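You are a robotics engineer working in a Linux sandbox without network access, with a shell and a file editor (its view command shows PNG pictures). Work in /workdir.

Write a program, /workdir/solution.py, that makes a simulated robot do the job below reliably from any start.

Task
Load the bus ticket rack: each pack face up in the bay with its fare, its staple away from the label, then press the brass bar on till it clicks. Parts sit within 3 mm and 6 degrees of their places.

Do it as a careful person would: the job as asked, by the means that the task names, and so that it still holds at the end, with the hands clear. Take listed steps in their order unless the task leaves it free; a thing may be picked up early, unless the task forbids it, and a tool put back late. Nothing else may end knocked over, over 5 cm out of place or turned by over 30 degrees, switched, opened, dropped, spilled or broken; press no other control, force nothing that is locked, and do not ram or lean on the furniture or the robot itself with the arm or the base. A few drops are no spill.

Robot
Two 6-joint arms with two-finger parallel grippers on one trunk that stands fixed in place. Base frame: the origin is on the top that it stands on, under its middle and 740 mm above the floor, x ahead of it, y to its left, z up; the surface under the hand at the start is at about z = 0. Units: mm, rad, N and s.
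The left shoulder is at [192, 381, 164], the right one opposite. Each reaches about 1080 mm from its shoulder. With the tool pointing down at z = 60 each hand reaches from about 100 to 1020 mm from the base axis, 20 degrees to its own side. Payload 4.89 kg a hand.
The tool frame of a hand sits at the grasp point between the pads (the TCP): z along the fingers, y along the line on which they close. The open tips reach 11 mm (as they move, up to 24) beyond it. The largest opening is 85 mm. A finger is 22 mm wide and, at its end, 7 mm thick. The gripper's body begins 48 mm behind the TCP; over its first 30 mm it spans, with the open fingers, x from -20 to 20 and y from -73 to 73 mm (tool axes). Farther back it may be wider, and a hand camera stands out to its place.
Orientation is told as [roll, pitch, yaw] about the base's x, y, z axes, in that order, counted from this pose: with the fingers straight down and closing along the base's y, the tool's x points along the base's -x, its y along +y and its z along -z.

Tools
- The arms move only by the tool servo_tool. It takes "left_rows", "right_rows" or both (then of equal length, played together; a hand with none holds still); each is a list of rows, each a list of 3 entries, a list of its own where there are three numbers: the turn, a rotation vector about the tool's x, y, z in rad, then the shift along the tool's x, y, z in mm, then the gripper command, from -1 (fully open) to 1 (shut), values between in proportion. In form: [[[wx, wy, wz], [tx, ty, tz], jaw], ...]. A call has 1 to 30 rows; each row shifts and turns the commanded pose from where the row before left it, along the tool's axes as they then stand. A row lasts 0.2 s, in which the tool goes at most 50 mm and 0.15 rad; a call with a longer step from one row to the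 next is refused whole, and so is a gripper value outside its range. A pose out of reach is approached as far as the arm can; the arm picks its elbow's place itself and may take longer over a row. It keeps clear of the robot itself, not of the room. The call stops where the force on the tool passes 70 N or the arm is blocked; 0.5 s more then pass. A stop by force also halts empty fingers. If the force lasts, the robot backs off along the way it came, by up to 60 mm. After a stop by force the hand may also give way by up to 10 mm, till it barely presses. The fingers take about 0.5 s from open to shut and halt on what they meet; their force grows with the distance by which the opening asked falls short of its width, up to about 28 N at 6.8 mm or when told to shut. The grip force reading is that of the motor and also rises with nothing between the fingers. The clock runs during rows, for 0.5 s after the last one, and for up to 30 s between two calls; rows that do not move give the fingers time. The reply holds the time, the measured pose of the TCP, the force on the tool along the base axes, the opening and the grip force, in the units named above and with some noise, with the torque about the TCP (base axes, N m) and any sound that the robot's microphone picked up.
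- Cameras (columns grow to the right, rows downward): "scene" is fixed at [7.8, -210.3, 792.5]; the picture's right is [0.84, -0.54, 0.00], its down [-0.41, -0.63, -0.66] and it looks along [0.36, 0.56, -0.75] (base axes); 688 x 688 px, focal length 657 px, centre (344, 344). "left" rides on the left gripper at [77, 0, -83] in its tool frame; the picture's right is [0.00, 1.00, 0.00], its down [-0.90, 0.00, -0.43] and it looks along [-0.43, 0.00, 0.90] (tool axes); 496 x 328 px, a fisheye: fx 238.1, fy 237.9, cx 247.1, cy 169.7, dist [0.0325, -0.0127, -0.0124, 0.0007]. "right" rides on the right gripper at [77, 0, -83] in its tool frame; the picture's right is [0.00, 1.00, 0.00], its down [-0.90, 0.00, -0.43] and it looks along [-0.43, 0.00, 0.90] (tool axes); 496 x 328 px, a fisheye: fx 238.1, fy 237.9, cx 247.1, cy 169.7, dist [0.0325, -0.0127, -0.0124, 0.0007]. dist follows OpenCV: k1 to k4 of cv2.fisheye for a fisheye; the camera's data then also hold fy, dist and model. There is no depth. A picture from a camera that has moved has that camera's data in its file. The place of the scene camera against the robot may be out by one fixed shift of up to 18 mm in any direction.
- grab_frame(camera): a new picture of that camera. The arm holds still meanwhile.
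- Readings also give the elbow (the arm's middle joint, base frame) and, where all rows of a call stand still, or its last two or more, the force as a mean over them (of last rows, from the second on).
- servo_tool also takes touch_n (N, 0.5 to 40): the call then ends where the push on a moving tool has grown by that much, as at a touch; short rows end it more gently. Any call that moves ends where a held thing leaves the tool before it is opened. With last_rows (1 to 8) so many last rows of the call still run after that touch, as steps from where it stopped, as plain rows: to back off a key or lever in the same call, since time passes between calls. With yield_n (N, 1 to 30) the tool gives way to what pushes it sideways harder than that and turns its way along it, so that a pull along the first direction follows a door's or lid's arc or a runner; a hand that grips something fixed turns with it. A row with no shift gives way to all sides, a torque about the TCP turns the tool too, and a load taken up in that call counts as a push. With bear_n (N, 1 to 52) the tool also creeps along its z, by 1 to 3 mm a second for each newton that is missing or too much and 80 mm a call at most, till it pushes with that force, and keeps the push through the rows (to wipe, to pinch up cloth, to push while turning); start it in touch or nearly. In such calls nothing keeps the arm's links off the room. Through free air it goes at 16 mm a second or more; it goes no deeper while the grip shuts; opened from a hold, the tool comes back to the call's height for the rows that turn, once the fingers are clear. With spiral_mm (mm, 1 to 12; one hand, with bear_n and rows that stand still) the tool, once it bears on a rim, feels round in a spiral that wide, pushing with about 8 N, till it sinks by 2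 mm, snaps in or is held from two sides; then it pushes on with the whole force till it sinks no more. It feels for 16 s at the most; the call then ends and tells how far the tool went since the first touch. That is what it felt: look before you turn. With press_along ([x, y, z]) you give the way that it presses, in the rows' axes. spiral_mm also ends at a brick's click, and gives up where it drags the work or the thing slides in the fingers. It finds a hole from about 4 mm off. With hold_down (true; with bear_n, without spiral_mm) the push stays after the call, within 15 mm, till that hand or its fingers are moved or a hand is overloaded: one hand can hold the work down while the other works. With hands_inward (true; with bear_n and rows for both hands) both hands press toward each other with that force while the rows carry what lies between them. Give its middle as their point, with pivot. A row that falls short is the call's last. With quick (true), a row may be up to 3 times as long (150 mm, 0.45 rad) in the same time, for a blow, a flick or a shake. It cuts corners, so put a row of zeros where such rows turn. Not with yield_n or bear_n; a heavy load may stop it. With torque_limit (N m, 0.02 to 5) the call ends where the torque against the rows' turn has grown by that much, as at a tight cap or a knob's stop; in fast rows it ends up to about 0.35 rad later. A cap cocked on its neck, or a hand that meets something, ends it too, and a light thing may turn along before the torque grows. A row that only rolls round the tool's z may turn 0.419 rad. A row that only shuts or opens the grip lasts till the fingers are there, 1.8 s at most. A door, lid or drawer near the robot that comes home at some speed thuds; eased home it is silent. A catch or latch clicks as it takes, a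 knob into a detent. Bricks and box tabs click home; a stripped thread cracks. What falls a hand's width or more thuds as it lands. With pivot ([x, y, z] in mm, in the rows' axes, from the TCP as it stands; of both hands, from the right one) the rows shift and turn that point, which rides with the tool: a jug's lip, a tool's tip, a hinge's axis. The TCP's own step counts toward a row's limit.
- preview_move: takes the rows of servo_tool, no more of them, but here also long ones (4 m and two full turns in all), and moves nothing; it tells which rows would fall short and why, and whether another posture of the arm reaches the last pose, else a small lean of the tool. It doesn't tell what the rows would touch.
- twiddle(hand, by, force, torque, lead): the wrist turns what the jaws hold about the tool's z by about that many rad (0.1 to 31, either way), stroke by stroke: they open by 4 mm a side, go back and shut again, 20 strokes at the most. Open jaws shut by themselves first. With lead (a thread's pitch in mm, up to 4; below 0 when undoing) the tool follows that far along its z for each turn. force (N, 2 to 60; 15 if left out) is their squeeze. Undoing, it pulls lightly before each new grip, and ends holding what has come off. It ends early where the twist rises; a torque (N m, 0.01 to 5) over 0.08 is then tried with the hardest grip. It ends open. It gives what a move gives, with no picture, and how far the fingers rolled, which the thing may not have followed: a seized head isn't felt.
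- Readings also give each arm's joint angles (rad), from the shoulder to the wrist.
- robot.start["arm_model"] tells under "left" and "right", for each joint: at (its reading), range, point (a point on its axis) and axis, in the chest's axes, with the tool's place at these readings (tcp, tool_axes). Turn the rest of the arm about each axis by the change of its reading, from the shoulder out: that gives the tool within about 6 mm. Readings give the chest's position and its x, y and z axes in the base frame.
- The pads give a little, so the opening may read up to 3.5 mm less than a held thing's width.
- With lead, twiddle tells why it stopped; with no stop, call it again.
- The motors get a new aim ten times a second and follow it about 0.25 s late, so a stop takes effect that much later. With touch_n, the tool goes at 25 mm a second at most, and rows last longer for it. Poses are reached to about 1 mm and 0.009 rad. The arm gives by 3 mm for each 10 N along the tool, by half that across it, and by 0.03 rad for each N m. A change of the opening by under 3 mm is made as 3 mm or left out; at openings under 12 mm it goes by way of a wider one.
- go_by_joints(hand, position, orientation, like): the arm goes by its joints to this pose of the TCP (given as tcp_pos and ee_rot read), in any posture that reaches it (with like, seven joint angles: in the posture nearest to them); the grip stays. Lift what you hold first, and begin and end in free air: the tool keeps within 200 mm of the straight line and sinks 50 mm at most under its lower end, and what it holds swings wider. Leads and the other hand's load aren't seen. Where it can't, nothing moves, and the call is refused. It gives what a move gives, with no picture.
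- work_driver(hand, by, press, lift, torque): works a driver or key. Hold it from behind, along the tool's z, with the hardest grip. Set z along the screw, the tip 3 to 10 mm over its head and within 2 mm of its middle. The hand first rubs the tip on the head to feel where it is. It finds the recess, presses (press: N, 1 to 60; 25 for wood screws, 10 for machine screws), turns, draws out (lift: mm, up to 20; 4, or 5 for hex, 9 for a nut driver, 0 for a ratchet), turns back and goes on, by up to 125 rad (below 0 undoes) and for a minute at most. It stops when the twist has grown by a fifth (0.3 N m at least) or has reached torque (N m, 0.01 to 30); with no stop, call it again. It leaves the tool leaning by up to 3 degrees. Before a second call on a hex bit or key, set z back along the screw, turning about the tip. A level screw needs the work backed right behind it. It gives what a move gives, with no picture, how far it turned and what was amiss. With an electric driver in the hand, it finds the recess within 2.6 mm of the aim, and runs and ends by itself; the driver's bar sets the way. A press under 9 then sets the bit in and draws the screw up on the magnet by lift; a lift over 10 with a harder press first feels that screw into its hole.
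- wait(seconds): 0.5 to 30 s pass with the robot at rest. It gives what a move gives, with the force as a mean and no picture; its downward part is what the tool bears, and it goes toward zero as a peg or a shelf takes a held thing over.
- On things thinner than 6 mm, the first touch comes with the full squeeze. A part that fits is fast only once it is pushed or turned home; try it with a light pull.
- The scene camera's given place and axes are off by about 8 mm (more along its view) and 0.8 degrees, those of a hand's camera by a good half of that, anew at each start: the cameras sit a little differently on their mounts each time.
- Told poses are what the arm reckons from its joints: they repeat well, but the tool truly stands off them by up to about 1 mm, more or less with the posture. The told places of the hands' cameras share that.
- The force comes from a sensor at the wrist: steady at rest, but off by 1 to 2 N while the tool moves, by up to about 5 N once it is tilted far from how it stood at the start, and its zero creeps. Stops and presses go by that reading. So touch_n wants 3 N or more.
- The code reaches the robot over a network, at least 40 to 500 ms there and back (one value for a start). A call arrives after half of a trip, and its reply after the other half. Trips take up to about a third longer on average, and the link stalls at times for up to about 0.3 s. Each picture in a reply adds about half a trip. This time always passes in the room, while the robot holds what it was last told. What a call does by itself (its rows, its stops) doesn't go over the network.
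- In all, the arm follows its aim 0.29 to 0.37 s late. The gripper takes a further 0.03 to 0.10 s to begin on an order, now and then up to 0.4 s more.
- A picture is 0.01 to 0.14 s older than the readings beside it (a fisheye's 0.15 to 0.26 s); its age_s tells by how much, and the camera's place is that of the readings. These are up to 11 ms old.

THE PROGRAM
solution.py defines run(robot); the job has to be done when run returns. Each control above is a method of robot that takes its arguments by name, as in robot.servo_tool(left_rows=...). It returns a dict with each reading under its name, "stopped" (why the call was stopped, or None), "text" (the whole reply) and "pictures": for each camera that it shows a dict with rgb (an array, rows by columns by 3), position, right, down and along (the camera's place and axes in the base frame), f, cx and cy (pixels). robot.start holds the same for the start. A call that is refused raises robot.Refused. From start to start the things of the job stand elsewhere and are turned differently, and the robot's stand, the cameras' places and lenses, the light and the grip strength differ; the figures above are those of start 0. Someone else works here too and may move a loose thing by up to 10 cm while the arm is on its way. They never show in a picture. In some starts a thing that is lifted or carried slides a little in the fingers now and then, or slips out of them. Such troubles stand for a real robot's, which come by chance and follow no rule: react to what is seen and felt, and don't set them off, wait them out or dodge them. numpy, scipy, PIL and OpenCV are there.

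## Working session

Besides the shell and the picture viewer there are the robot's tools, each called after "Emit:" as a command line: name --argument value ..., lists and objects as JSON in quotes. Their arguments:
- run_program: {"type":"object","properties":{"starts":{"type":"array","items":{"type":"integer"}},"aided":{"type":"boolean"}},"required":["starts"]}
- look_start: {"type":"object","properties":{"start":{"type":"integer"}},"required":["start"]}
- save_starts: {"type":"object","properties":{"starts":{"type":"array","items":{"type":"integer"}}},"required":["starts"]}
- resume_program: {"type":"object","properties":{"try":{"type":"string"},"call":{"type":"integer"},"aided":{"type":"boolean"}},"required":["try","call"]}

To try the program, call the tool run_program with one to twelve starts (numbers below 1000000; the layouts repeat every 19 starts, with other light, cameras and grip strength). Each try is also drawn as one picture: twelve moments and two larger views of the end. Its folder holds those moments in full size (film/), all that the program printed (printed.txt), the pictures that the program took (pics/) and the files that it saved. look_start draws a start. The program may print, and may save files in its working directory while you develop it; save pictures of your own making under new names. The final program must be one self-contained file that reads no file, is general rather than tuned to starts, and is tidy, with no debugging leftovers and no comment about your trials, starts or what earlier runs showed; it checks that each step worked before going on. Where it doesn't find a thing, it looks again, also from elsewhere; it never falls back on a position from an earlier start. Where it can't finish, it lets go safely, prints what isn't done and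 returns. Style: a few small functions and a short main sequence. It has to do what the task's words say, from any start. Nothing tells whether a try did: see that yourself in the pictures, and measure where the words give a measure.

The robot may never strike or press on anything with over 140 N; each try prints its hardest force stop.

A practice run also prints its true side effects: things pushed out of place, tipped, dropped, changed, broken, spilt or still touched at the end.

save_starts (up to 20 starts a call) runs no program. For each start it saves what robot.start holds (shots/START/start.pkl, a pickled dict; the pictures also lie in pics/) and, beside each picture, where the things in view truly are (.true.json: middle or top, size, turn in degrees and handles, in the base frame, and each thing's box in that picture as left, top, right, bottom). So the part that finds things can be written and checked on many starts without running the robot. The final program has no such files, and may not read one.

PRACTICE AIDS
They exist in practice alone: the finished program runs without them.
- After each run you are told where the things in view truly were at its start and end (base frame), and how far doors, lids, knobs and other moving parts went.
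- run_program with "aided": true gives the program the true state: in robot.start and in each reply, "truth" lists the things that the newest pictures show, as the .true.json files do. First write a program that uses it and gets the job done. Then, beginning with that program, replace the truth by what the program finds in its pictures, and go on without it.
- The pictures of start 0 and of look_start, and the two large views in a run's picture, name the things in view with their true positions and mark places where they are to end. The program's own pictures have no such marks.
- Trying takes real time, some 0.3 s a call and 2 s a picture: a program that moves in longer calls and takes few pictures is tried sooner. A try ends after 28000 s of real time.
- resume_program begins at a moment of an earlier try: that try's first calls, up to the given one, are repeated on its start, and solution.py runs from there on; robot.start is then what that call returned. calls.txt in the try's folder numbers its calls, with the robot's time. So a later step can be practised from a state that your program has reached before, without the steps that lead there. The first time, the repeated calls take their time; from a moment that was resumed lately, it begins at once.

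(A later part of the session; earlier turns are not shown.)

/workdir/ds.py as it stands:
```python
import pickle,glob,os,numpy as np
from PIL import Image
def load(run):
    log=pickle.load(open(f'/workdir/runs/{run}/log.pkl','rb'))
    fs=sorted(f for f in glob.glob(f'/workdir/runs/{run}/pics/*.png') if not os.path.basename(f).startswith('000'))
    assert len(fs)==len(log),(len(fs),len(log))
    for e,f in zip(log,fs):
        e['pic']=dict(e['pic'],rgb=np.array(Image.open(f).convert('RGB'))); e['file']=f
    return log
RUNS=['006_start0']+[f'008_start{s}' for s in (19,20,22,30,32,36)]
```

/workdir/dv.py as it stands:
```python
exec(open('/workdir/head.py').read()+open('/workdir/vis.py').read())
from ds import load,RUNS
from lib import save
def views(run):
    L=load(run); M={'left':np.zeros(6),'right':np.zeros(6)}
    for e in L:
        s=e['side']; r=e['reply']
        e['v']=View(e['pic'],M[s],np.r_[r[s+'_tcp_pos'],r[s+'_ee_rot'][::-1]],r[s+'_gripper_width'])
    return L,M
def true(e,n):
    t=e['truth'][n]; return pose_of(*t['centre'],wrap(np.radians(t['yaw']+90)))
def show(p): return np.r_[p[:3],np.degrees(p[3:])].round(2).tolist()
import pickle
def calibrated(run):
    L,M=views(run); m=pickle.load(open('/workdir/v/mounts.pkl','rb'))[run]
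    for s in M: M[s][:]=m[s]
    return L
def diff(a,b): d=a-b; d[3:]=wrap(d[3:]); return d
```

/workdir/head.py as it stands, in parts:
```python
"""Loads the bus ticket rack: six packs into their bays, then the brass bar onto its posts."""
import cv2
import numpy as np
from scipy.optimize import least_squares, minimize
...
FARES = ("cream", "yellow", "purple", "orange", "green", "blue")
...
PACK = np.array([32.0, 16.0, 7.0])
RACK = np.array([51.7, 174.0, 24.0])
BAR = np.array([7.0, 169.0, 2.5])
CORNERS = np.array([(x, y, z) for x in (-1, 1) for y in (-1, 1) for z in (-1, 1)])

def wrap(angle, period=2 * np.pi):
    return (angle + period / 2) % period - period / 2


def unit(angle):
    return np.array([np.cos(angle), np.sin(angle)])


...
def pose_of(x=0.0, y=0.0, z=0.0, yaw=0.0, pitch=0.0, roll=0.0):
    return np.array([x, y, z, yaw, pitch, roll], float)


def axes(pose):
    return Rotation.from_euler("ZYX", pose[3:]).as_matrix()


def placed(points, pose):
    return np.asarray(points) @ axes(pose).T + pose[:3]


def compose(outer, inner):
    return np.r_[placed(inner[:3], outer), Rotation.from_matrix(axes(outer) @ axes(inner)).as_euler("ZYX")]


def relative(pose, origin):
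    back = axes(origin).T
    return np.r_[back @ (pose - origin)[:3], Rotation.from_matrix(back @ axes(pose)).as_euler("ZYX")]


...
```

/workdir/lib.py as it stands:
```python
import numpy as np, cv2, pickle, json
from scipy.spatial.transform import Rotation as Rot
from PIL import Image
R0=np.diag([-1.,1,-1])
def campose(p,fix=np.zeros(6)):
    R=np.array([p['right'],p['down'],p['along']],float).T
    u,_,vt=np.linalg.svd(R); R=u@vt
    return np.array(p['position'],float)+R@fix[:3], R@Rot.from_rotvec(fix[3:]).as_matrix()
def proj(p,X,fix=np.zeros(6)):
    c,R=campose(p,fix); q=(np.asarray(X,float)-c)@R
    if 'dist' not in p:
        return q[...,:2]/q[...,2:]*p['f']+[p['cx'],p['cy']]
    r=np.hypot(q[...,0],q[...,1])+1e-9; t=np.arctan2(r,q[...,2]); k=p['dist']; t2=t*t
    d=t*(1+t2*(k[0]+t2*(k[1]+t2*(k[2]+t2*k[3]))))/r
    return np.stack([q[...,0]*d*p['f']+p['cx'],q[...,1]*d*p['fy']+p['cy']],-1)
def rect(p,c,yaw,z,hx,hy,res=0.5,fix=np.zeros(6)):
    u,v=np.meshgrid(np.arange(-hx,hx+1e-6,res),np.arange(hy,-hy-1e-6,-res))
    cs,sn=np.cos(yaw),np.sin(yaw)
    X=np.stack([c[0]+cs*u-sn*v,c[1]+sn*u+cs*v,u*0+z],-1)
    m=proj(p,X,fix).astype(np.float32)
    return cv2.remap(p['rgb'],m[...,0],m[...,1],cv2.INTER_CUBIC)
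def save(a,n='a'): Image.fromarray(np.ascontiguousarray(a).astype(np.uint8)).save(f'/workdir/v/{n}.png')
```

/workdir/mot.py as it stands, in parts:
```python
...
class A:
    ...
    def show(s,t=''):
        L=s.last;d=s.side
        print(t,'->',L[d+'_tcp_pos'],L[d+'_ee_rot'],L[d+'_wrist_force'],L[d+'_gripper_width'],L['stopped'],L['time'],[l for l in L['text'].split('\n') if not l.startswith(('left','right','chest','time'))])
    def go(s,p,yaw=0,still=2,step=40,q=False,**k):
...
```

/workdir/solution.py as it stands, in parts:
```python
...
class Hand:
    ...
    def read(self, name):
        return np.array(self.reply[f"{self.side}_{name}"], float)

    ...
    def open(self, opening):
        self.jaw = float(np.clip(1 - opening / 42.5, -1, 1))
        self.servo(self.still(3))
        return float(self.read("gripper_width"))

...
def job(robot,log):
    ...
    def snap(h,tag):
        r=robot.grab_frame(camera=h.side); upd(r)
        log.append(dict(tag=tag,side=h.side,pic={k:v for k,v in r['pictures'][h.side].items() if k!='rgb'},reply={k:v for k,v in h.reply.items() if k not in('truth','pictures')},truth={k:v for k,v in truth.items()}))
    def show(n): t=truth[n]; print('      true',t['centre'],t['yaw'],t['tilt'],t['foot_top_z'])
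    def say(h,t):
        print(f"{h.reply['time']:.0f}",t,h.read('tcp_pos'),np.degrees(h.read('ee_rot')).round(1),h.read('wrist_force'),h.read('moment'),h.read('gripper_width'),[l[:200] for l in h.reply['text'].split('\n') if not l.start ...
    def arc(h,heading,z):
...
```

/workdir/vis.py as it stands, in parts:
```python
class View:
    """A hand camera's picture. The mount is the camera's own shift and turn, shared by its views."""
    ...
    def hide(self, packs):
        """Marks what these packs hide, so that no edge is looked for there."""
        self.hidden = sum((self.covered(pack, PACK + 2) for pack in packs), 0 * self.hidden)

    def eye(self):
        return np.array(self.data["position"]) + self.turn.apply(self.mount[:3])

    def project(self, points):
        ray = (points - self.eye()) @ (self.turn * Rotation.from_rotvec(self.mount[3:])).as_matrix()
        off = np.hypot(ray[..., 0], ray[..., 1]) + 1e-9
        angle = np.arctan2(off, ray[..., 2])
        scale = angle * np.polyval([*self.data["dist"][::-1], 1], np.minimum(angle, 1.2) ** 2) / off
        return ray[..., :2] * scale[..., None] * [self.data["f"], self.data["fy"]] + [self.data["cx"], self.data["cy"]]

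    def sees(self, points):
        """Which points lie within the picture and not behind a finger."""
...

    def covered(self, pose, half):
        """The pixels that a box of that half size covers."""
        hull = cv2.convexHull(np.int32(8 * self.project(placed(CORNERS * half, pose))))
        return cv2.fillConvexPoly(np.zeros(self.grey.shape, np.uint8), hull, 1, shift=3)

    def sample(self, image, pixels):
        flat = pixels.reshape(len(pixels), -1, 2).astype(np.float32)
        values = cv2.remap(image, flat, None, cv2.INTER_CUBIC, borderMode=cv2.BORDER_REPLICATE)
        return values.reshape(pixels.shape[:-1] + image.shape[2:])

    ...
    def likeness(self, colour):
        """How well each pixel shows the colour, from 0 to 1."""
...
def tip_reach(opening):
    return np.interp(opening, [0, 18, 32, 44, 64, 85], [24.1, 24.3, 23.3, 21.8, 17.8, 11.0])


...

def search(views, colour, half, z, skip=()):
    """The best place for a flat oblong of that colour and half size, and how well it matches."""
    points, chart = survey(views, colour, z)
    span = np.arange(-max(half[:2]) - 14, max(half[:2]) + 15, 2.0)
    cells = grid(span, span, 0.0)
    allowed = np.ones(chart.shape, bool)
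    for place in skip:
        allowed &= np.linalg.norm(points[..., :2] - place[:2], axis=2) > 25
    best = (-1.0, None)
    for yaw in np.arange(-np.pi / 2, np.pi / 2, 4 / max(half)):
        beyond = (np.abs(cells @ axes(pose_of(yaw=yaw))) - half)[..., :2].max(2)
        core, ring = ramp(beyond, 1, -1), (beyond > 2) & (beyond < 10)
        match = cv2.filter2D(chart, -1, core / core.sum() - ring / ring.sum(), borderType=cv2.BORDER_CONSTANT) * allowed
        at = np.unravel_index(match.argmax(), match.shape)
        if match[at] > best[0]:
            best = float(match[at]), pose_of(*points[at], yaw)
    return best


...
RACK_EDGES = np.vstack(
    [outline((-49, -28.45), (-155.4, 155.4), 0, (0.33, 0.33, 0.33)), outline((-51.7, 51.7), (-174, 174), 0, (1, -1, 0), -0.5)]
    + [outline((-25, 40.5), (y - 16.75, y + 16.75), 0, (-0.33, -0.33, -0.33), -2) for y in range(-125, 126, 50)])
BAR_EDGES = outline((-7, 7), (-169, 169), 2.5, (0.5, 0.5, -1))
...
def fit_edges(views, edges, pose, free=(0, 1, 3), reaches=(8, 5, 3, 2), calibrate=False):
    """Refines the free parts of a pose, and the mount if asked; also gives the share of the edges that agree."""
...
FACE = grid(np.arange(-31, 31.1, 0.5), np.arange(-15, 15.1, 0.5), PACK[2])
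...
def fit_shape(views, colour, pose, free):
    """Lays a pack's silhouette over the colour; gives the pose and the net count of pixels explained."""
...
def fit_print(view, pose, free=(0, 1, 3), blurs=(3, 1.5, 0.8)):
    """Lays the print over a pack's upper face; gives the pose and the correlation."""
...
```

```bash
cd /workdir && cat > motion.py <<'E'


class Stuck(Exception):
    """A step that cannot be finished."""


def raised(pose, by):
    return pose + pose_of(z=by)


class Hand:
    """One arm with its camera. Its poses have no roll, and at yaw 0 the camera is on the robot's side."""

    def __init__(self, robot, side):
        self.robot, self.side = robot, side
        self.sign = 1 if side == "left" else -1
        self.base = np.array(robot.start["arm_model"][side]["point"][0][:2])
        self.reply, self.jaw = robot.start, -1.0
        self.mount, self.calibrated = np.zeros(6), False
        self.resync()

    def measured(self):
        return np.r_[self.reply[self.side + "_tcp_pos"], self.reply[self.side + "_ee_rot"][::-1]]

    def width(self):
        return float(self.reply[self.side + "_gripper_width"])

    def resync(self):
        self.aim = self.measured()
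        self.pose = self.unwound(self.aim)

    def look(self):
        picture = self.robot.grab_frame(camera=self.side)["pictures"][self.side]
        return View(picture, self.mount, self.measured(), self.width())

    def heading(self, pose):
        """The way the arm points at this pose, which is the yaw in the middle of the wrist's range."""
        wrist = placed([0, 0, 242], pose)[:2] - self.base
        angle = np.arctan2(wrist[1], wrist[0]) + self.sign * np.arcsin(min(1.0, 134 / np.hypot(*wrist)))
        return wrap(angle - self.sign * 0.8) + self.sign * 0.8

    def unwound(self, pose):
        middle = self.heading(pose)
        return np.r_[pose[:3], middle + wrap(pose[3] - middle), pose[4], 0.0]

    def over(self, hub, pose):
        """The pose over the hub with the wrist wound and leaning as at the given one."""
        via = np.r_[hub, max(pose[2], CARRY_Z), pose[3:]]
        twist = np.clip(wrap(pose[3] - self.heading(pose)), -2.9, 2.9)
        for _ in range(4):
            via[3] = self.heading(via) + twist
        return via

    def route(self, goal, *beyond):
        """A way to the goal from which the further poses are in reach, or None. Wide turns are made over a hub."""
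        goal = self.unwound(goal)
        ways = [[self.over(hub, self.pose), self.over(hub, goal), goal] for hub in HUBS]
        if np.hypot(*(goal - self.pose)[3:5]) < 0.7:
            ways.insert(0, [goal])
        for way in ways:
            rows = self.rows([self.unwound(pose) for pose in way + list(beyond)], 400, 1.0)
            if "fall short" not in self.robot.preview_move(**{self.side + "_rows": rows})["text"]:
                return way
        return None

    def rows(self, poses, step, twist):
        rows, aim, last = [], self.aim, self.pose
        for pose in poses:
            count = np.ceil(max(np.linalg.norm((pose - last)[:3]) / step, np.linalg.norm((pose - last)[3:]) / twist, 1))
            for at in np.linspace(last, pose, int(count) + 1)[1:]:
                change = relative(at, aim)
                turn = Rotation.from_matrix(axes(change)).as_rotvec()
                rows.append([(turn * TOOL_AXES).tolist(), (change[:3] * TOOL_AXES).tolist(), self.jaw])
                aim = at
            last = pose
        return rows

    def servo(self, rows, **options):
        self.reply = self.robot.servo_tool(**{self.side + "_rows": rows}, **options)
        return self.reply["stopped"]

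    def still(self, count):
        return [[[0, 0, 0], [0, 0, 0], self.jaw]] * count

    def move(self, *poses, step=40.0, **options):
        """Goes through the poses; tells whether it got to the last."""
        poses = [self.unwound(pose) for pose in poses]
        rows = self.rows(poses, step, 0.12) + self.still(2)
        stopped = any(self.servo(rows[i:i + 30], **options) for i in range(0, len(rows), 30))
        miss = relative(self.measured(), poses[-1])
        if stopped or np.linalg.norm(miss[:3]) > 3 or np.linalg.norm(miss[3:]) > 0.03:
            self.resync()
            return False
        self.pose, self.aim = poses[-1], compose(poses[-1], 0.25 * miss)
        return True

    def rise(self, z=CARRY_Z):
        return self.pose[2] > z - 2 or self.move(raised(self.pose, z - self.pose[2]))

    def go(self, goal):
        way = self.rise() and self.route(goal)
        return bool(way) and self.move(*way)

    def press(self, force, count):
        self.servo(self.still(count), bear_n=force)
        self.resync()

    def grip(self, opening):
        jaw = float(np.clip(1 - opening / 42.5, -1, 1))
        if jaw != self.jaw:
            self.jaw = jaw
            self.servo(self.still(4))
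        return self.width()

    def swing(self, bearing):
        """Swings high about the arm's own base to that bearing."""
        self.rise(PARK_Z)
        offset = self.pose[:2] - self.base
        start = wrap(np.arctan2(offset[1], offset[0]) - self.sign * 0.8) + self.sign * 0.8
        arc = np.linspace([np.hypot(*offset), start], [400, bearing], int(abs(bearing - start) / 0.15) + 2)
        poses = [pose_of(*(self.base + radius * unit(angle)), self.pose[2]) for radius, angle in arc]
        return self.move(*(pose + pose_of(yaw=self.heading(pose)) for pose in poses))
E
python3 - <<'E'
s=open('/workdir/head.py').read()
s=s.replace('''CORNERS =''','''HUBS = ((240, 170), (310, 170))
CARRY_Z, PARK_Z = 84.0, 250.0
TOOL_AXES = np.array([-1, 1, -1])
CORNERS =''')
open('/workdir/head.py','w').write(s)
E
cat > job.py <<'E'


class Bench:
    """What is known of the table, and the hand at work there."""

    def __init__(self, robot):
        self.hands = {side: Hand(robot, side) for side in ("left", "right")}
        self.hand = self.rack = None
        self.places, self.loaded, self.surveys = {}, set(), 0

    def use(self, side):
        """Swings the other arm out of the way and this one in."""
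        if self.hand is not self.hands[side]:
            for name in sorted(self.hands, key=lambda name: name == side):
                if not self.hands[name].swing(BEARINGS[name][name == side]):
                    raise Stuck(f"the {name} arm cannot swing")
            self.hand = self.hands[side]
        return self.hand

    def arm_for(self, place):
        """The hand for a thing: the one at work if the thing is neither too near its base nor too far."""
        radius = {side: np.linalg.norm(place[:2] - hand.base) for side, hand in self.hands.items()}
        hand = self.use("left" if radius["right"] > 895 or self.hand.side == "left" and radius["left"] > 300 else "right")
        if not hand.calibrated:
            calibrate(self)
        return hand

    def views_from(self, poses):
        return [self.hand.look() for pose in poses if self.hand.go(pose)]

    def overview(self):
        """Pictures of the whole table, from other places than the last time."""
        self.surveys += 1
        views = self.views_from([pose_of(x, y, 170, yaw) for x, y, yaw in SURVEYS[self.surveys % len(SURVEYS)]])
        if not views:
            raise Stuck("the table cannot be looked over")
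        return views

    def bay(self, colour):
        return compose(self.rack, pose_of(7.75, 125 - 50 * FARES.index(colour), 3))


def across(pose):
    """The same pose of an oblong, turned so that its x points away from the robot."""
    return np.r_[pose[:3], wrap(pose[3], np.pi), 0, 0]


def rack_in(view, guess, free):
    """The rack's pose in a view, whichever way round it stands."""
    return max((fit_edges([view], RACK_EDGES, guess + pose_of(yaw=turn), free, (12, 6, 3, 2)) for turn in (0, np.pi)),
               key=lambda fit: fit[1])


def calibrate(bench):
    """Measures the rack, and how the hand's camera is mounted, from pictures all round the rack."""
    hand = bench.hand
    for _ in range(3):
        views = bench.views_from([compose(across(bench.rack), pose_of(*stand)) for stand in RACK_STANDS])
        high = [view for view in views if view.tool[2] > 150]
        if len(high) == 2 and len(views) > 3:
            hand.mount[:] = 0
            bench.rack = rack_in(high[1], search(high[1:], "wood", RACK, RACK_Z)[1], (0, 1, 2, 3))[0]
            bench.rack[2] = RACK_Z
            for some, reaches in ((high, (30, 15, 6, 3)), (views, (8, 4, 2, 2))):
                for view in some:
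                    view.hide(map(bench.bay, bench.loaded))
                bench.rack, agreement = fit_edges(some, RACK_EDGES, bench.rack, reaches=reaches, calibrate=True)
            if agreement > 0.7:
                hand.calibrated = True
                return
        hand.mount[:] = 0
        bench.rack = search(bench.overview(), "wood", RACK, RACK_Z)[1]
    raise Stuck("the rack is not found")


def check_rack(bench, view, *held):
    """Measures the rack anew in this view. If it is not there any more, finds it again and gives False."""
    for reaches in ((3, 2), (10, 5, 3, 2)):
        view.hide([*map(bench.bay, bench.loaded), *held])
        rack, agreement = fit_edges([view], RACK_EDGES, bench.rack, reaches=reaches)
        if agreement > 0.62:
            bench.rack = rack
            return True
    guess = search(bench.overview(), "wood", RACK, RACK_Z)[1]
    for view in bench.views_from([raised(guess, 130)]):
        bench.rack = rack_in(view, guess, (0, 1, 3))[0]
    return False


def flat_pack(views, colour, guess):
    """A pack's pose if it lies face up on the table, and how well its print bears that out."""
    view = max(views, key=lambda view: view.sees(guess[None, :3])[0] / np.linalg.norm(view.eye() - guess[:3]))
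    shape = fit_shape([view], colour, pose_of(*guess[:2], PACK[2], guess[3]), (0, 1, 3))[0]
    return max((fit_print(view, shape + pose_of(yaw=turn)) for turn in (0, np.pi)), key=lambda fit: fit[1])


def tumbled_pack(bench, colour, guess):
    """A pack's pose however it lies, from pictures all round it; None if no pack is there."""
    first = bench.hand.pose[3]
    views = bench.views_from([pose_of(*(guess[:2] - 25 * unit(yaw)), 115, yaw) for yaw in first + np.arange(4) * np.pi / 2])
    if len(views) < 2:
        return None
    middle = max((search(views, colour, PACK, z, near=guess) for z in (10, 25, 40)), key=lambda found: found[0])[1]
    attitudes = [(0, 0, 0), (0, 0.4, 0), (0, -0.4, 0), (0, 0, 0.8), (0, 0, -0.8), (0, 0, 1.57), (0, 1.56, 0), (1.57, 1.56, 0)]
    box, gain = max((fit_shape(views, colour, compose(middle, pose_of(0, 0, 0, *attitude)), range(6)) for attitude in attitudes),
                    key=lambda fit: fit[1])
    if gain < 0.25 * sum(view.covered(box, PACK).sum() for view in views):
        return None
    prints = []
    for face in (compose(box, pose_of(yaw=turn, roll=flip)) for turn in (0, np.pi) for flip in (0, np.pi)):
        view = max(views, key=lambda view: view.facing(face))
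        prints.append((fit_print(view, face, (0, 1, 2, 3))[1] if view.facing(face) > 0.25 else 0.35 - view.facing(face) / 10, face))
    return max(prints, key=lambda found: found[0])[1]


def face_up(pack):
    return axes(pack)[2, 2] > np.cos(0.2)


def grasps(pack):
    """Ways to take a pack, the best first: the tool's pose, the width gripped and the lean to add that rights the pack."""
    frame, ways = axes(pack), []
    floor = placed(CORNERS * PACK, pack)[:, 2].min()
    for axis, side, lean in product((1, 0), (1, -1), LEANS):
        yaw = np.arctan2(-side * frame[0, axis], side * frame[1, axis])
        tilt = wrap(np.arctan2(-frame[:2, 2] @ unit(yaw), frame[2, 2]) - 0.4) + 0.4
        tilt = np.pi if abs(tilt) > 2.6 else tilt
        turn = np.clip(tilt - (np.pi / 2 if tilt > 1.9 else 0), 0, QUARTER_TURN)
        turn = turn if lean + turn < LEANS[1] + QUARTER_TURN + 0.01 and not face_up(pack) else 0.0
        tip = pack[:2] + unit(yaw) * (np.sign(lean) * (12 if axis else 5) - 7.7 * np.sin(2 * lean))
        height = max(pack[2] - 2, max(floor, 0) + 2 + 11 * abs(np.sin(lean)))
        tool = compose(pose_of(*tip, height, yaw, lean), pose_of(z=tip_reach(2 * PACK[axis])))
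        camera = placed([-77, 0, 83], tool)
        if face_up(pack):
            cost = 0.5 * (side < 0) if axis and not lean else 3 + abs(lean)
        else:
            cost = 3 * (abs(tilt) > 0.9 and not turn) + abs(lean) + 0.5 * (axis == (turn > 1)) + 2 * abs(frame[2, axis])
        if abs(frame[2, axis]) < 0.75 and camera[0] < FRONT:
            ways.append((cost + (camera[0] < 130), tool, 2 * PACK[axis], turn))
    return [way[1:] for way in sorted(ways, key=lambda way: way[0])]


def plan_grasp(hand, pack, blocked):
    """The best grasp in reach, leaving out the widths at which the fingers have met something."""
    hand.rise()
    for tool, width, turn in sorted(grasps(pack), key=lambda way: blocked.count(way[1])):
        hand.grip(width + 14)
        if hand.route(raised(tool, HOVER), tool):
            return tool, width, turn
    raise Stuck("a pack is out of reach")


def approach_pack(bench, colour, blocked):
    """Brings a hand over the pack, looking again till its pose is sure; gives the pose and the grasp."""
    pack, sure, decoys = bench.places[colour], False, []
    for _ in range(10):
        if pack is None:
            views = bench.overview()
            pack, sure = flat_pack(views, colour, search(views, colour, PACK, 12, decoys)[1])[0], False
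        hand = bench.arm_for(pack)
        grasp = plan_grasp(hand, pack, blocked)
        if not hand.go(raised(grasp[0], HOVER)):
            continue
        if sure:
            return pack, grasp
        view = hand.look()
        score, guess = search([view], colour, PACK, 12, decoys, near=pack)
        if score < 0.4:
            pack = None
            continue
        pack, match = flat_pack([view], colour, guess)
        sure = match > 0.55
        if not sure and np.linalg.norm((guess - grasp[0])[:2]) < 45:
            pack, sure = tumbled_pack(bench, colour, guess), True
            decoys += [guess] * (pack is None)
    raise Stuck(f"the {colour} pack is not found")


def take(hand, tool, width):
    """Goes down to the grasp, grips and lifts; tells whether the thing is in the hand."""
    hand.move(tool, touch_n=6)
    if hand.measured()[2] < tool[2] + 6 and abs(hand.grip(0) - width) < 4:
        hand.rise()
        return hand.width() > width - 4
    hand.grip(width + 14)
    hand.rise()
    return False


def free_spots(bench, colour):
    """Places on the open table, the clearest first."""
    others = [place[:2] for name, place in bench.places.items() if place is not None and name not in {colour, *bench.loaded}]
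    spots = [pose_of(x, y) for x in range(170, 291, 30) for y in range(0, 271, 30)]

    def clearance(spot):
        from_rack = np.linalg.norm(np.maximum(np.abs(relative(spot, bench.rack)[:2]) - RACK[:2], 0))
        return min([from_rack + 25] + [np.linalg.norm(spot[:2] - other) for other in others])
    return sorted(spots, key=clearance, reverse=True)


def set_aside(bench, colour, in_hand, turn=0.0):
    """Lays the held pack on a free spot, leaning the tool further by the turn."""
    hand, width = bench.hand, bench.hand.width()
    for spot, yaw in product(free_spots(bench, colour)[:6], (-np.pi / 2, np.pi / 2, np.pi, 0)):
        tool = pose_of(yaw=yaw, pitch=hand.pose[4] + turn)
        corners = placed(CORNERS * PACK, compose(tool, in_hand))
        tool[:3] = spot[:3] - [*corners.mean(0)[:2], corners[:, 2].min()]
        if hand.route(raised(tool, HOVER), tool):
            if hand.go(raised(tool, HOVER)):
                hand.move(raised(tool, -3), touch_n=4)
                bench.places[colour] = pose_of(*spot[:2], PACK[2], yaw + (np.pi / 2 if width > 48 else 0))
            if hand.width() < width - 4 or hand.pose[2] < tool[2] + 25:
                hand.grip(width + 14)
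                return
    raise Stuck(f"there is no room to lay the {colour} pack down")


def held_pack(view, in_hand):
    """Where the pack sits in the hand, as it may have slid; None if its print is not there."""
    for x, z in ((0, 0), (0, -4), (6, -2), (-6, -2), (0, -8)):
        pack, match = fit_print(view, compose(view.tool, raised(in_hand, z) + pose_of(x)), (0, 1, 2))
        tilted, better = fit_print(view, pack, (0, 2, 4), (3, 1))
        if max(match, better) > 0.62:
            return relative(tilted if better > match + 0.04 else pack, view.tool)
    return None


def insert(bench, colour, in_hand):
    """Lowers the held pack into its bay and lets go; gives False where it is lost or will not go in."""
    hand = bench.hand
    for nudge in NUDGES:
        above = compose(bench.bay(colour), relative(pose_of(), in_hand))
        if not hand.go(np.r_[above[:2], CARRY_Z, above[3:]]) or hand.width() < 28:
            return False
        view = hand.look()
        in_hand = held_pack(view, in_hand)
        if in_hand is None:
            return False
        if not check_rack(bench, view, compose(view.tool, in_hand)):
            continue
        seat = compose(compose(bench.bay(colour), pose_of(*nudge)), relative(pose_of(), in_hand))
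        if hand.move(np.r_[seat[:2], CARRY_Z - 8, seat[3:]]) and hand.move(raised(seat, 7), touch_n=6):
            hand.move(raised(seat, -3), step=1, touch_n=4)
            if 1 < hand.pose[2] - seat[2] < 5.5:
                hand.press(8, 4)
            if abs(hand.pose[2] - seat[2]) < 1.8 and hand.width() > 28:
                hand.grip(40)
                return hand.rise()
    return False


def in_bay(bench, view, colour):
    bay = bench.bay(colour)
    pack, match = fit_print(view, bay)
    miss = relative(pack, bay)
    tint = view.sample(view.likeness(colour), view.project(placed(FACE, pack))).mean()
    return match > 0.55 and tint > 0.3 and np.abs(miss[:2]).max() < 2 and abs(miss[3]) < 0.05


def load_pack(bench, colour):
    """Brings a pack into its bay, by way of the open table where it must be turned or taken anew."""
    blocked = []
    for _ in range(12):
        pack, (tool, width, turn) = approach_pack(bench, colour, blocked)
        hand, in_hand, bench.places[colour] = bench.hand, relative(pack, tool), pack
        if not take(hand, tool, width):
            blocked.append(width)
            continue
        blocked.clear()
        if face_up(pack) and width < 48 and not tool[4]:
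            if insert(bench, colour, pose_of(*in_hand[:4])):
                view = hand.look()
                bench.loaded.add(colour)
                if check_rack(bench, view) and in_bay(bench, view, colour):
                    return
                bench.loaded.remove(colour)
            bench.places[colour] = pose_of(*hand.pose[:2], PACK[2], hand.pose[3])
        if hand.jaw > 0.9 and hand.width() > width - 4:
            hand.rise()
            set_aside(bench, colour, in_hand, turn)
    raise Stuck(f"the {colour} pack will not go into its bay")


def check_bays(bench):
    """Looks into all bays and takes those that are not right off the list."""
    for group in (FARES[:3], FARES[3:]):
        for _ in range(3):
            views = bench.views_from([raised(across(bench.bay(group[1])), 65)])
            if views and check_rack(bench, views[0]):
                break
        for colour in group:
            if not views or not in_bay(bench, views[0], colour):
                bench.loaded.discard(colour)
                bench.places[colour] = pose_of(*bench.bay(colour)[:2], PACK[2], bench.rack[3])


def load_packs(bench):
    for _ in range(4):
        reach = lambda colour: np.linalg.norm(bench.places[colour][:2] - bench.hands["right"].base)
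        for colour in sorted(set(FARES) - bench.loaded, key=reach):
            load_pack(bench, colour)
        check_bays(bench)
        if len(bench.loaded) == len(FARES):
            return
    raise Stuck("not all packs stay in their bays")


def approach_bar(bench):
    """Brings the hand over the bar's knob, looking again till its pose is sure."""
    hand, bar = bench.hand, bench.places["brass"]
    hand.grip(36)
    for _ in range(8):
        if bar is None:
            bar = search(bench.overview(), "brass", BAR, 15)[1]
        stand = across(pose_of(*bar[:2], max(bar[2] + 75, 90), bar[3]))
        views = bench.views_from([stand])
        score, guess = max((search(views, "brass", BAR, z) for z in (5, 22, 40)), key=lambda found: found[0]) if views else (0, None)
        if score < 0.35:
            bar = None
            continue
        bar, agreement = fit_edges(views, BAR_EDGES, np.r_[guess[:2], BAR[2], guess[3:]])
        if agreement < 0.8:
            views += bench.views_from([compose(stand, pose_of(-60, z=30)), compose(stand, pose_of(z=50))])
            guess = max((search(views, "brass", BAR, z) for z in (5, 15, 25, 35, 45)), key=lambda found: found[0])[1]
            bar, agreement = max((fit_edges(views, BAR_EDGES, guess + pose_of(roll=roll), (0, 1, 2, 3, 5), (14, 8, 4, 2))
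                                  for roll in (0, 0.1, -0.1)), key=lambda fit: fit[1])
        if agreement > 0.45 and np.linalg.norm((bar - stand)[:2]) < 25:
            return bar
    raise Stuck("the bar is not found")


def bar_seat(bench):
    return across(compose(bench.rack, pose_of(21.75, 0, 13.5)))


def press_home(hand, seat_z):
    """Presses the held bar down; tells whether it clicked and sank to its seat."""
    for force in (32, 42):
        hand.press(force, 8)
        if "snap" in hand.reply["text"] or "click" in hand.reply["text"]:
            return hand.pose[2] < seat_z + 3
    return False


def lower_bar(bench):
    """Lowers the held bar onto the posts; gives the tool's height at the seat, or None where it fails."""
    hand, in_hand = bench.hand, pose_of(z=-KNOB_Z)
    for _ in range(5):
        if not hand.go(raised(bar_seat(bench), KNOB_Z + 28)) or hand.width() < 14:
            return None
        view = hand.look()
        bar, agreement = fit_edges([view], BAR_EDGES, compose(view.tool, in_hand), (0, 2, 3))
        if check_rack(bench, view) and agreement > 0.35:
            in_hand = relative(bar, view.tool)
            seat = compose(bar_seat(bench), relative(pose_of(), in_hand))
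            if hand.move(raised(seat, 20)) and hand.move(raised(seat, 13), touch_n=6):
                hand.move(raised(seat, -1), step=1, touch_n=4)
                if 0 < hand.pose[2] - seat[2] < 11 and hand.width() > 14:
                    hand.press(10, 4)
                    if hand.pose[2] - seat[2] < 5.5:
                        return seat[2]
    return None


def fit_bar(bench):
    """Takes the bar by its knob, sets it on the posts and presses it on."""
    hand, clicked = bench.hand, False
    for _ in range(8):
        bar = bench.places["brass"] = approach_bar(bench)
        miss = relative(across(bar), bar_seat(bench))
        on_posts = np.abs(miss[:2]).max() < 3 and abs(miss[3]) < 0.02 and abs(miss[2]) < 6
        if on_posts and clicked:
            return
        knob = across(compose(bar, pose_of(z=KNOB_Z)))
        if not hand.go(raised(knob, 50)):
            continue
        if on_posts:
            hand.move(knob, touch_n=6)
            hand.grip(0)
            seat_z = bar_seat(bench)[2] + KNOB_Z
        else:
            seat_z = lower_bar(bench) if take(hand, knob, 18) else None
        clicked = seat_z is not None and press_home(hand, seat_z)
        let_go(hand)
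        bench.places["brass"] = across(raised(hand.pose, -55))
    raise Stuck("the bar is not pressed on")


def let_go(hand):
    """Sets down whatever the hand holds, opens and draws back."""
    if hand.jaw > 0.9:
        if hand.width() > 10 and hand.pose[2] > 75:
            hand.move(raised(hand.pose, 20 - hand.pose[2]), touch_n=4)
        hand.grip(hand.width() + 14)
    hand.rise(100)


def find_things(bench):
    bench.use("right")
    views = bench.overview()
    bench.rack = search(views, "wood", RACK, RACK_Z)[1]
    calibrate(bench)
    for colour in FARES:
        bench.places[colour] = flat_pack(views, colour, search(views, colour, PACK, 12)[1])[0]
    bench.places["brass"] = search(views, "brass", BAR, 5)[1]


def run(robot):
    bench = Bench(robot)
    try:
        find_things(bench)
        load_packs(bench)
        fit_bar(bench)
        print("Done: all six packs are in their bays and the bar has clicked on.")
    except (Stuck, robot.Refused) as trouble:
        missing = [f"{FARES.index(colour) + 1}d" for colour in FARES if colour not in bench.loaded]
        print(f"Not done: {trouble}. Packs not loaded: {', '.join(missing) or 'none'}; the bar is not known to be on.")
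    if bench.hand:
        let_go(bench.hand)
        bench.hand.rise(PARK_Z)
E
python3 - <<'E'
s=open('/workdir/head.py').read()
s=s.replace('import cv2\n','from itertools import product\n\nimport cv2\n')
s=s.replace("RACK = np.array([51.7, 174.0, 24.0])","RACK = np.array([51.7, 174.0, 12.0])")
s=s.replace('''CARRY_Z, PARK_Z = 84.0, 250.0
''','''RACK_Z, KNOB_Z, HOVER, CARRY_Z, PARK_Z, FRONT = 24.0, 28.8, 68.0, 84.0, 250.0, 515.0
BEARINGS = {"left": (2.4, 0.2), "right": (0.0, 1.0)}
SURVEYS = ([(330, 520, -np.pi / 2), (330, 330, -np.pi / 2), (260, 200, -np.pi / 2), (330, 20, -np.pi / 2)],
           [(300, -20, np.pi / 2), (300, 130, np.pi / 2), (310, 280, np.pi / 2), (330, 410, np.pi / 2)],
           [(260, 20, 0), (260, 230, 0), (420, 420, 0), (420, 220, 0), (420, 20, 0)])
RACK_STANDS = ((-40, 0, 140, np.pi), (0, 0, 86, np.pi / 2), (20, 0, 140, 0), (15, 100, 58, 0), (15, -100, 58, 0))
LEANS, QUARTER_TURN = (0.0, -0.35, 0.35, 0.6, 0.87), 1.4
NUDGES = ((0, 0), (0, 0), (0.8, 0), (-0.8, 0), (0, 0.8), (0, -0.8))
''')
open('/workdir/head.py','w').write(s)
s=open('/workdir/vis.py').read()
s=s.replace("def search(views, colour, half, z, skip=()):","def search(views, colour, half, z, decoys=(), near=None):")
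s=s.replace('''    allowed = np.ones(chart.shape, bool)
    for place in skip:
        allowed &= np.linalg.norm(points[..., :2] - place[:2], axis=2) > 25
''','''    allowed = points[..., 0] < FRONT + 20
    if near is not None:
        allowed &= np.linalg.norm(points[..., :2] - near[:2], axis=2) < 130
    for decoy in decoys:
        allowed &= np.linalg.norm(points[..., :2] - decoy[:2], axis=2) > 25
''')
s=s.replace('''    def covered(self''','''    def facing(self, pose):
        """The cosine of the angle at which a pack's face is seen."""
        return np.cos(np.arctan2(np.hypot(*(eye := relative(pose_of(*self.eye()), pose))[:2]), eye[2] - PACK[2]))

    def covered(self''')
open('/workdir/vis.py','w').write(s)
E
cat > devtail.py <<'E'


# ---- development tail ----
import pickle, traceback, functools
LOG, TRUTH = [], {}
def _f(x):
    if isinstance(x, np.ndarray) and x.shape == (6,): return '(' + ' '.join(f'{v:.1f}' for v in np.r_[x[:3], np.degrees(x[3:])]).replace(' 0.0 0.0', '') + ')'
    if isinstance(x, (tuple, list)): return '[' + ','.join(_f(v) for v in x) + ']'
    if isinstance(x, (float, np.floating)): return f'{x:.2f}'
    if isinstance(x, (str, int, bool, np.bool_)) or x is None: return str(x)
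    return '.'
OUT = open('trace.txt', 'w'); STACK = []; NOW = [0]
def say(*a): OUT.write(f'{NOW[0]:.0f} ' + ' ' * len(STACK) + ' '.join(map(str, a)) + '\n'); OUT.flush()
def traced(fn):
    @functools.wraps(fn)
    def w(*a, **k):
        STACK.append(fn.__name__)
        try: r = fn(*a, **k)
        finally: STACK.pop()
        say(fn.__name__, *[x for x in a if isinstance(x, str)], '->', _f(r)); return r
    return w
for _n in 'search fit_edges calibrate check_rack flat_pack tumbled_pack plan_grasp approach_pack take set_aside held_pack insert in_bay load_pack check_bays approach_bar press_home lower_bar fit_bar'.split():
    if _n in globals(): globals()[_n] = traced(globals()[_n])
_look, _servo, _route = Hand.look, Hand.servo, Hand.route
def look(self):
    r = self.robot.grab_frame(camera=self.side); p = r['pictures'][self.side]
    for t in r.get('truth', []): TRUTH[t['name']] = t
    LOG.append(dict(tag='/'.join(STACK), side=self.side, pic={k: v for k, v in p.items() if k != 'rgb'}, mount=self.mount.copy(),
                    reply={k: v for k, v in self.reply.items() if k not in ('truth', 'pictures')}, truth=dict(TRUTH)))
    say('look', len(LOG) - 1, _f(self.measured()))
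    return View(p, self.mount, self.measured(), self.width())
def servo(self, rows, **o):
    r = _servo(self, rows, **o); NOW[0] = self.reply['time']
    extra = [l[:110] for l in self.reply['text'].split('\n') if l.startswith('heard')]
    if o or r or extra:
        say('servo', o, _f(self.measured()), np.array(self.reply[self.side + '_wrist_force']).tolist(), self.width(), (r or '')[:90] if 'changed by as much' not in (r or '') else 'touch', *extra)
    return r
def route(self, goal, *b):
    w = _route(self, goal, *b)
    if w is None: say('no route', _f(goal))
    return w
Hand.look, Hand.servo, Hand.route = look, servo, route
_run = run
def run(robot):
    try: (experiment if 'experiment' in globals() else _run)(robot)
    except Exception: traceback.print_exc(); say(traceback.format_exc())
    finally: pickle.dump(LOG, open('log.pkl', 'wb'))
E
cat > mk.sh <<'E'
#!/bin/bash
cd /workdir
if [ "$1" = final ]; then cat head.py vis.py motion.py job.py > solution.py; else cat head.py vis.py motion.py job.py devtail.py $1 > solution.py; fi
python3 -m py_compile solution.py && wc -l solution.py
E
chmod +x mk.sh; ./mk.sh
```

```text
884 solution.py
```

Emit:
run_program --starts '[20]' --aided true

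```text
start 20: the program ran to its end; ended at 812 s after 437 calls; force stops 0; side effects: none; picture: runs/009_start20/film.png
truly, at the start (base frame, mm): ticket rack middle [371.0, 253.0, 23.0], turned -88.0 degrees; cream ticket pack middle [142.0, 242.0, 7.0], turned 162.0 degrees; yellow ticket pack middle [229.0, 269.0, 7.0], turned -168.0 degrees; purple ticket pack middle [194.0, -40.0, 7.0], turned 24.0 degrees; orange ticket pack middle [169.0, 349.0, 7.0], turned 99.0 degrees; green ticket pack middle [205.0, 61.0, 7.0], turned 25.0 degrees; blue ticket pack middle [260.0, 458.0, 7.0], turned -102.0 degrees; keeper bar middle [470.0, 341.0, 11.0], turned 91.0 degrees; leaflet middle [627.0, 280.0, 133.0], turned -90.0 degrees; letter r block middle [325.0, -112.0, 12.0], turned -101.0 degrees; letter k block middle [455.0, -175.0, 12.0], turned -95.0 degrees; letter j block middle [390.0, -175.0, 12.0], turned -93.0 degrees; letter u block middle [260.0, -112.0, 12.0], turned -83.0 degrees; letter l block middle [325.0, -175.0, 12.0], turned -96.0 degrees
truly, at the end (base frame, mm): ticket rack middle [371.0, 253.0, 23.0], turned -88.0 degrees; cream ticket pack middle [375.0, 379.0, 27.0], turned -88.0 degrees; yellow ticket pack middle [377.0, 329.0, 27.0], turned -88.0 degrees; purple ticket pack middle [378.0, 279.0, 27.0], turned -89.0 degrees; orange ticket pack middle [380.0, 228.0, 27.0], turned -88.0 degrees; green ticket pack middle [381.0, 179.0, 27.0], turned -89.0 degrees; blue ticket pack middle [382.0, 129.0, 27.0], turned -88.0 degrees; keeper bar middle [281.0, 477.0, 11.0], turned -132.0 degrees; leaflet middle [639.0, -330.0, 133.0], turned -90.0 degrees; type chase middle [375.0, -330.0, 8.0], turned -90.0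 degrees; letter k block middle [455.0, -175.0, 12.0], turned -95.0 degrees; letter j block middle [390.0, -175.0, 12.0], turned -93.0 degrees; letter l block middle [325.0, -175.0, 12.0], turned -96.0 degrees; letter u block middle [260.0, -175.0, 12.0], turned -101.0 degrees; letter r block middle [325.0, -112.0, 12.0], turned -101.0 degrees; leaflet middle [627.0, 280.0, 133.0], turned -90.0 degrees
Not done: the bar is not pressed on. Packs not loaded: none; the bar is not known to be on.
```

```bash
cd /workdir && grep -n "check_bays" runs/009_start20/trace.txt; sed -n 1,75p runs/009_start20/trace.txt | cut -c1-170; echo ...; awk '/check_bays/{f=1} f' runs/009_start20/trace.txt | head -70 | cut -c1-170
```

```text
214:508 check_bays -> None
19 look 0 (299.9 -19.5 169.9 90.1)
23 look 1 (299.8 130.2 169.8 90.1 0.1 0.0)
26 look 2 (310.4 280.1 170.5 90.1 0.1 0.0)
29 look 3 (330.0 410.3 170.4 90.1 0.1 0.0)
29 search wood -> [0.80,(370.0 246.0 24.0 2.2)]
39  look 4 (330.4 244.1 164.3 -178.1 -0.1 -0.1)
46  look 5 (370.5 246.3 109.2 92.2 0.0 -0.1)
53  look 6 (389.9 246.5 164.3 2.4 0.1 0.2)
56  look 7 (381.5 346.5 82.0 2.4 0.1 0.2)
62  look 8 (388.2 146.7 83.2 1.9 -0.2 -0.2)
62  search wood -> [0.72,(366.0 252.0 24.0 2.2)]
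62  fit_edges -> [(363.5 254.0 30.3 1.6),0.85]
62  fit_edges -> [(363.4 254.0 30.2 181.8),0.47]
62  fit_edges -> [(370.7 252.9 24.0 1.4),0.88]
62  fit_edges -> [(370.8 253.1 24.0 1.7),0.93]
62 calibrate -> None
62 search cream -> [0.71,(144.0 242.0 12.0 74.7)]
62 flat_pack cream -> [(141.1 242.0 7.0 -107.7),0.78]
62 search yellow -> [0.95,(230.0 268.0 12.0 -75.7)]
62 flat_pack yellow -> [(228.7 268.9 7.0 -77.8),0.77]
62 search purple -> [0.98,(194.0 -40.0 12.0 -68.5)]
62 flat_pack purple -> [(193.8 -40.0 7.0 114.5),0.76]
62 search orange -> [0.94,(168.0 348.0 12.0 10.3)]
62 flat_pack orange -> [(168.4 348.9 7.0 -170.8),0.78]
62 search green -> [0.95,(206.0 60.0 12.0 -68.5)]
62 flat_pack green -> [(204.8 60.9 7.0 115.3),0.77]
62 search blue -> [0.92,(260.0 456.0 12.0 -11.2)]
62 flat_pack blue -> [(259.4 457.8 7.0 -11.3),0.76]
62 search brass -> [0.89,(470.0 328.0 5.0 0.9)]
75   plan_grasp -> [(193.8 -40.0 28.3 114.5),32.00,0.00]
83   look 9 (193.3 -40.0 96.8 114.5 -0.1 0.1)
83   search purple -> [0.98,(194.0 -40.0 12.0 -68.5)]
83   flat_pack purple -> [(194.0 -39.6 7.0 114.4),0.74]
83   plan_grasp -> [(194.0 -39.6 28.3 114.4),32.00,0.00]
87  approach_pack purple -> [(194.0 -39.6 7.0 114.4),[(194.0 -39.6 28.3 114.4),32.00,0.00]]
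91   servo {'touch_n': 6} (194.1 -40.0 29.5 114.5 -0.1 0.1) [-0.1, -0.6, 0.2] 45.9 
95  take -> True
104   look 10 (378.5 278.1 84.1 1.6 -0.3 0.0)
104   held_pack -> (-0.6 -0.4 -21.9 -0.0 0.0 -0.0)
104    fit_edges -> [(370.7 253.1 24.0 1.7),0.96]
104   check_rack -> True
109   servo {'touch_n': 6} (378.7 278.5 56.1 1.6 -0.3 0.0) [-0.6, -0.2, -0.1] 31.9 
112   servo {'touch_n': 4} (378.7 279.0 52.9 1.7 -0.3 0.0) [-1.0, -0.1, 0.8] 31.9 touch
114   servo {'bear_n': 8} (378.5 278.8 49.9 1.7 0.2 0.0) [-1.3, -0.7, 3.2] 31.9 
117  insert purple -> True
117  look 11 (378.6 278.8 82.7 1.7 0.2 0.0)
117   fit_edges -> [(370.7 253.0 24.0 1.8),0.97]
117  check_rack -> True
117  in_bay purple -> True
117 load_pack purple -> None
120   plan_grasp -> [(204.8 60.9 28.3 115.3),32.00,0.00]
128   look 12 (205.7 61.0 94.6 115.3 0.2 -0.1)
128   search green -> [0.96,(204.0 62.0 12.0 -68.5)]
128   flat_pack green -> [(204.7 61.6 7.0 115.2),0.74]
128   plan_grasp -> [(204.7 61.6 28.3 115.2),32.00,0.00]
132  approach_pack green -> [(204.7 61.6 7.0 115.2),[(204.7 61.6 28.3 115.2),32.00,0.00]]
136   servo {'touch_n': 6} (204.9 61.9 27.5 115.3 0.2 0.0) [-0.5, -0.8, -0.2] 45.6 
140  take -> True
146   look 13 (380.8 178.3 83.3 2.0 -0.2 0.1)
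146   held_pack -> (-0.9 -0.7 -19.7 0.0)
146    fit_edges -> [(370.6 253.2 24.0 1.7),0.94]
146   check_rack -> True
152   servo {'touch_n': 6} (381.6 178.9 53.1 1.5 -0.1 0.1) [-0.4, -0.4, 0.0] 31.9 
154   servo {'touch_n': 4} (381.5 179.1 47.5 1.6 0.1 0.0) [-0.3, 0.0, 1.1] 31.9 touch
158  insert green -> True
158  look 14 (381.5 179.0 84.2 1.5 0.1 0.0)
158   fit_edges -> [(370.8 253.2 24.0 1.8),0.96]
158  check_rack -> True
158  in_bay green -> True
158 load_pack green -> None
161    no route (141.1 242.0 96.3 -107.7)
161   plan_grasp -> [(141.1 242.0 28.3 72.3),32.00,0.00]
168   look 15 (140.8 241.3 96.6 72.3 0.1 0.3)
168   search cream -> [0.95,(142.0 242.0 12.0 74.7)]
168   flat_pack cream -> [(141.7 241.9 7.0 -107.6),0.76]
...
508 check_bays -> None
514   look 36 (469.7 328.0 90.0 1.3 0.0 -0.2)
514   search brass -> [0.94,(472.0 342.0 5.0 0.9)]
514   search brass -> [0.82,(464.0 338.0 22.0 0.9)]
514   search brass -> [0.69,(456.0 306.0 40.0 0.9)]
514   fit_edges -> [(470.7 341.0 2.5 0.5),0.98]
514  approach_bar -> (470.7 341.0 2.5 0.5)
526   servo {'touch_n': 6} (470.3 341.7 31.4 0.4 -0.1 0.1) [1.1, -0.3, 1.1] 35.6 
530  take -> True
532   look 37 (394.6 254.2 93.8 1.7 0.0 0.1)
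532   fit_edges -> [(394.4 254.2 65.4 1.8 0.0 0.1),0.73]
532    fit_edges -> [(371.8 253.2 24.0 1.6),0.60]
532    fit_edges -> [(371.8 253.2 24.0 1.6),0.59]
536    look 38 (259.9 19.6 170.1 0.0 -0.1 0.2)
540    look 39 (260.2 229.0 170.1 0.0 -0.1 0.2)
544    look 40 (420.1 420.1 169.8 0.0)
548    look 41 (420.4 220.0 169.7 0.0)
552    look 42 (420.2 19.7 169.2 0.0)
552    search wood -> [0.42,(372.0 252.0 24.0 2.2)]
558    look 43 (371.8 251.7 154.0 2.4 0.1 0.0)
558    fit_edges -> [(371.8 253.1 24.0 1.6),0.74]
558    fit_edges -> [(371.8 253.1 24.0 181.6),0.47]
558   check_rack -> False
561   look 44 (393.6 253.6 94.2 1.9 0.1 0.0)
561   fit_edges -> [(393.9 253.6 65.9 2.0 0.1 0.0),0.68]
561    fit_edges -> [(372.3 253.4 24.0 1.6),0.51]
561    fit_edges -> [(373.2 253.5 24.0 1.8),0.51]
573    look 45 (329.8 519.9 169.7 -90.2 0.1 0.2)
576    look 46 (329.7 330.1 169.2 -90.1 0.0 0.1)
580    look 47 (259.3 200.0 169.6 -90.1 0.0 0.1)
584    look 48 (331.2 20.1 169.0 -90.0 -0.1 -0.2)
584    search wood -> [0.51,(370.0 252.0 24.0 2.2)]
592    look 49 (370.1 252.5 153.4 2.2 0.3 0.2)
592    fit_edges -> [(372.0 253.1 24.0 1.7),0.79]
592    fit_edges -> [(372.2 253.2 24.0 181.7),0.47]
592   check_rack -> False
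595   look 50 (393.7 254.4 94.6 2.2 0.0 -0.1)
595   fit_edges -> [(425.0 254.3 15.3 3.5 0.0 -0.1),0.21]
595    fit_edges -> [(372.3 253.3 24.0 1.7),0.76]
595   check_rack -> True
598   look 51 (393.5 254.4 93.8 1.6 0.0 -0.1)
598   fit_edges -> [(561.8 254.4 -190.8 1.5 0.0 -0.1),0.25]
598    fit_edges -> [(372.0 253.0 24.0 1.6),0.80]
598   check_rack -> True
601   look 52 (394.5 253.8 94.0 1.6 0.0 -0.1)
601   fit_edges -> [(379.6 253.8 91.5 2.0 0.0 -0.1),0.12]
601    fit_edges -> [(371.9 253.3 24.0 1.7),0.79]
601   check_rack -> True
601  lower_bar -> None
604  servo {'touch_n': 4} (394.3 254.0 67.0 1.6) [0.3, -0.1, -1.4] 17.6 touch
612   look 53 (393.8 253.9 119.7 1.7 0.0 -0.1)
612   search brass -> [0.82,(404.0 222.0 5.0 -11.3)]
612   search brass -> [0.82,(400.0 240.0 22.0 -11.3)]
612   search brass -> [0.84,(394.0 254.0 40.0 -11.3)]
612   fit_edges -> [(386.9 254.9 2.5 -11.3),0.10]
620   look 54 (334.3 252.3 149.7 1.7 -0.1 -0.1)
624   look 55 (394.6 253.7 170.4 1.6 0.0 -0.1)
624   search brass -> [0.63,(414.0 284.0 5.0 -10.0)]
624   search brass -> [0.71,(408.0 274.0 15.0 -10.0)]
624   search brass -> [0.78,(398.0 242.0 25.0 -10.0)]
624   search brass -> [0.82,(396.0 254.0 35.0 -10.0)]
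624   search brass -> [0.81,(392.0 256.0 45.0 -11.3)]
624   fit_edges -> [(392.8 253.9 38.1 -10.8 0.0 -0.0),0.91]
624   fit_edges -> [(392.8 253.9 38.1 -10.8 0.0 -0.0),0.91]
624   fit_edges -> [(392.8 254.0 38.1 -10.8 0.0 -0.0),0.91]
624  approach_bar -> (392.8 253.9 38.1 -10.8 0.0 -0.0)
638   servo {'touch_n': 6} (392.7 254.1 66.9 -11.0 0.1 -0.1) [0.0, -0.1, 0.8] 35.6 
642  take -> True
644   look 56 (393.5 253.3 93.8 1.6 0.0 0.2)
644   fit_edges -> [(393.8 253.4 65.2 1.6 0.0 0.2),0.66]
```

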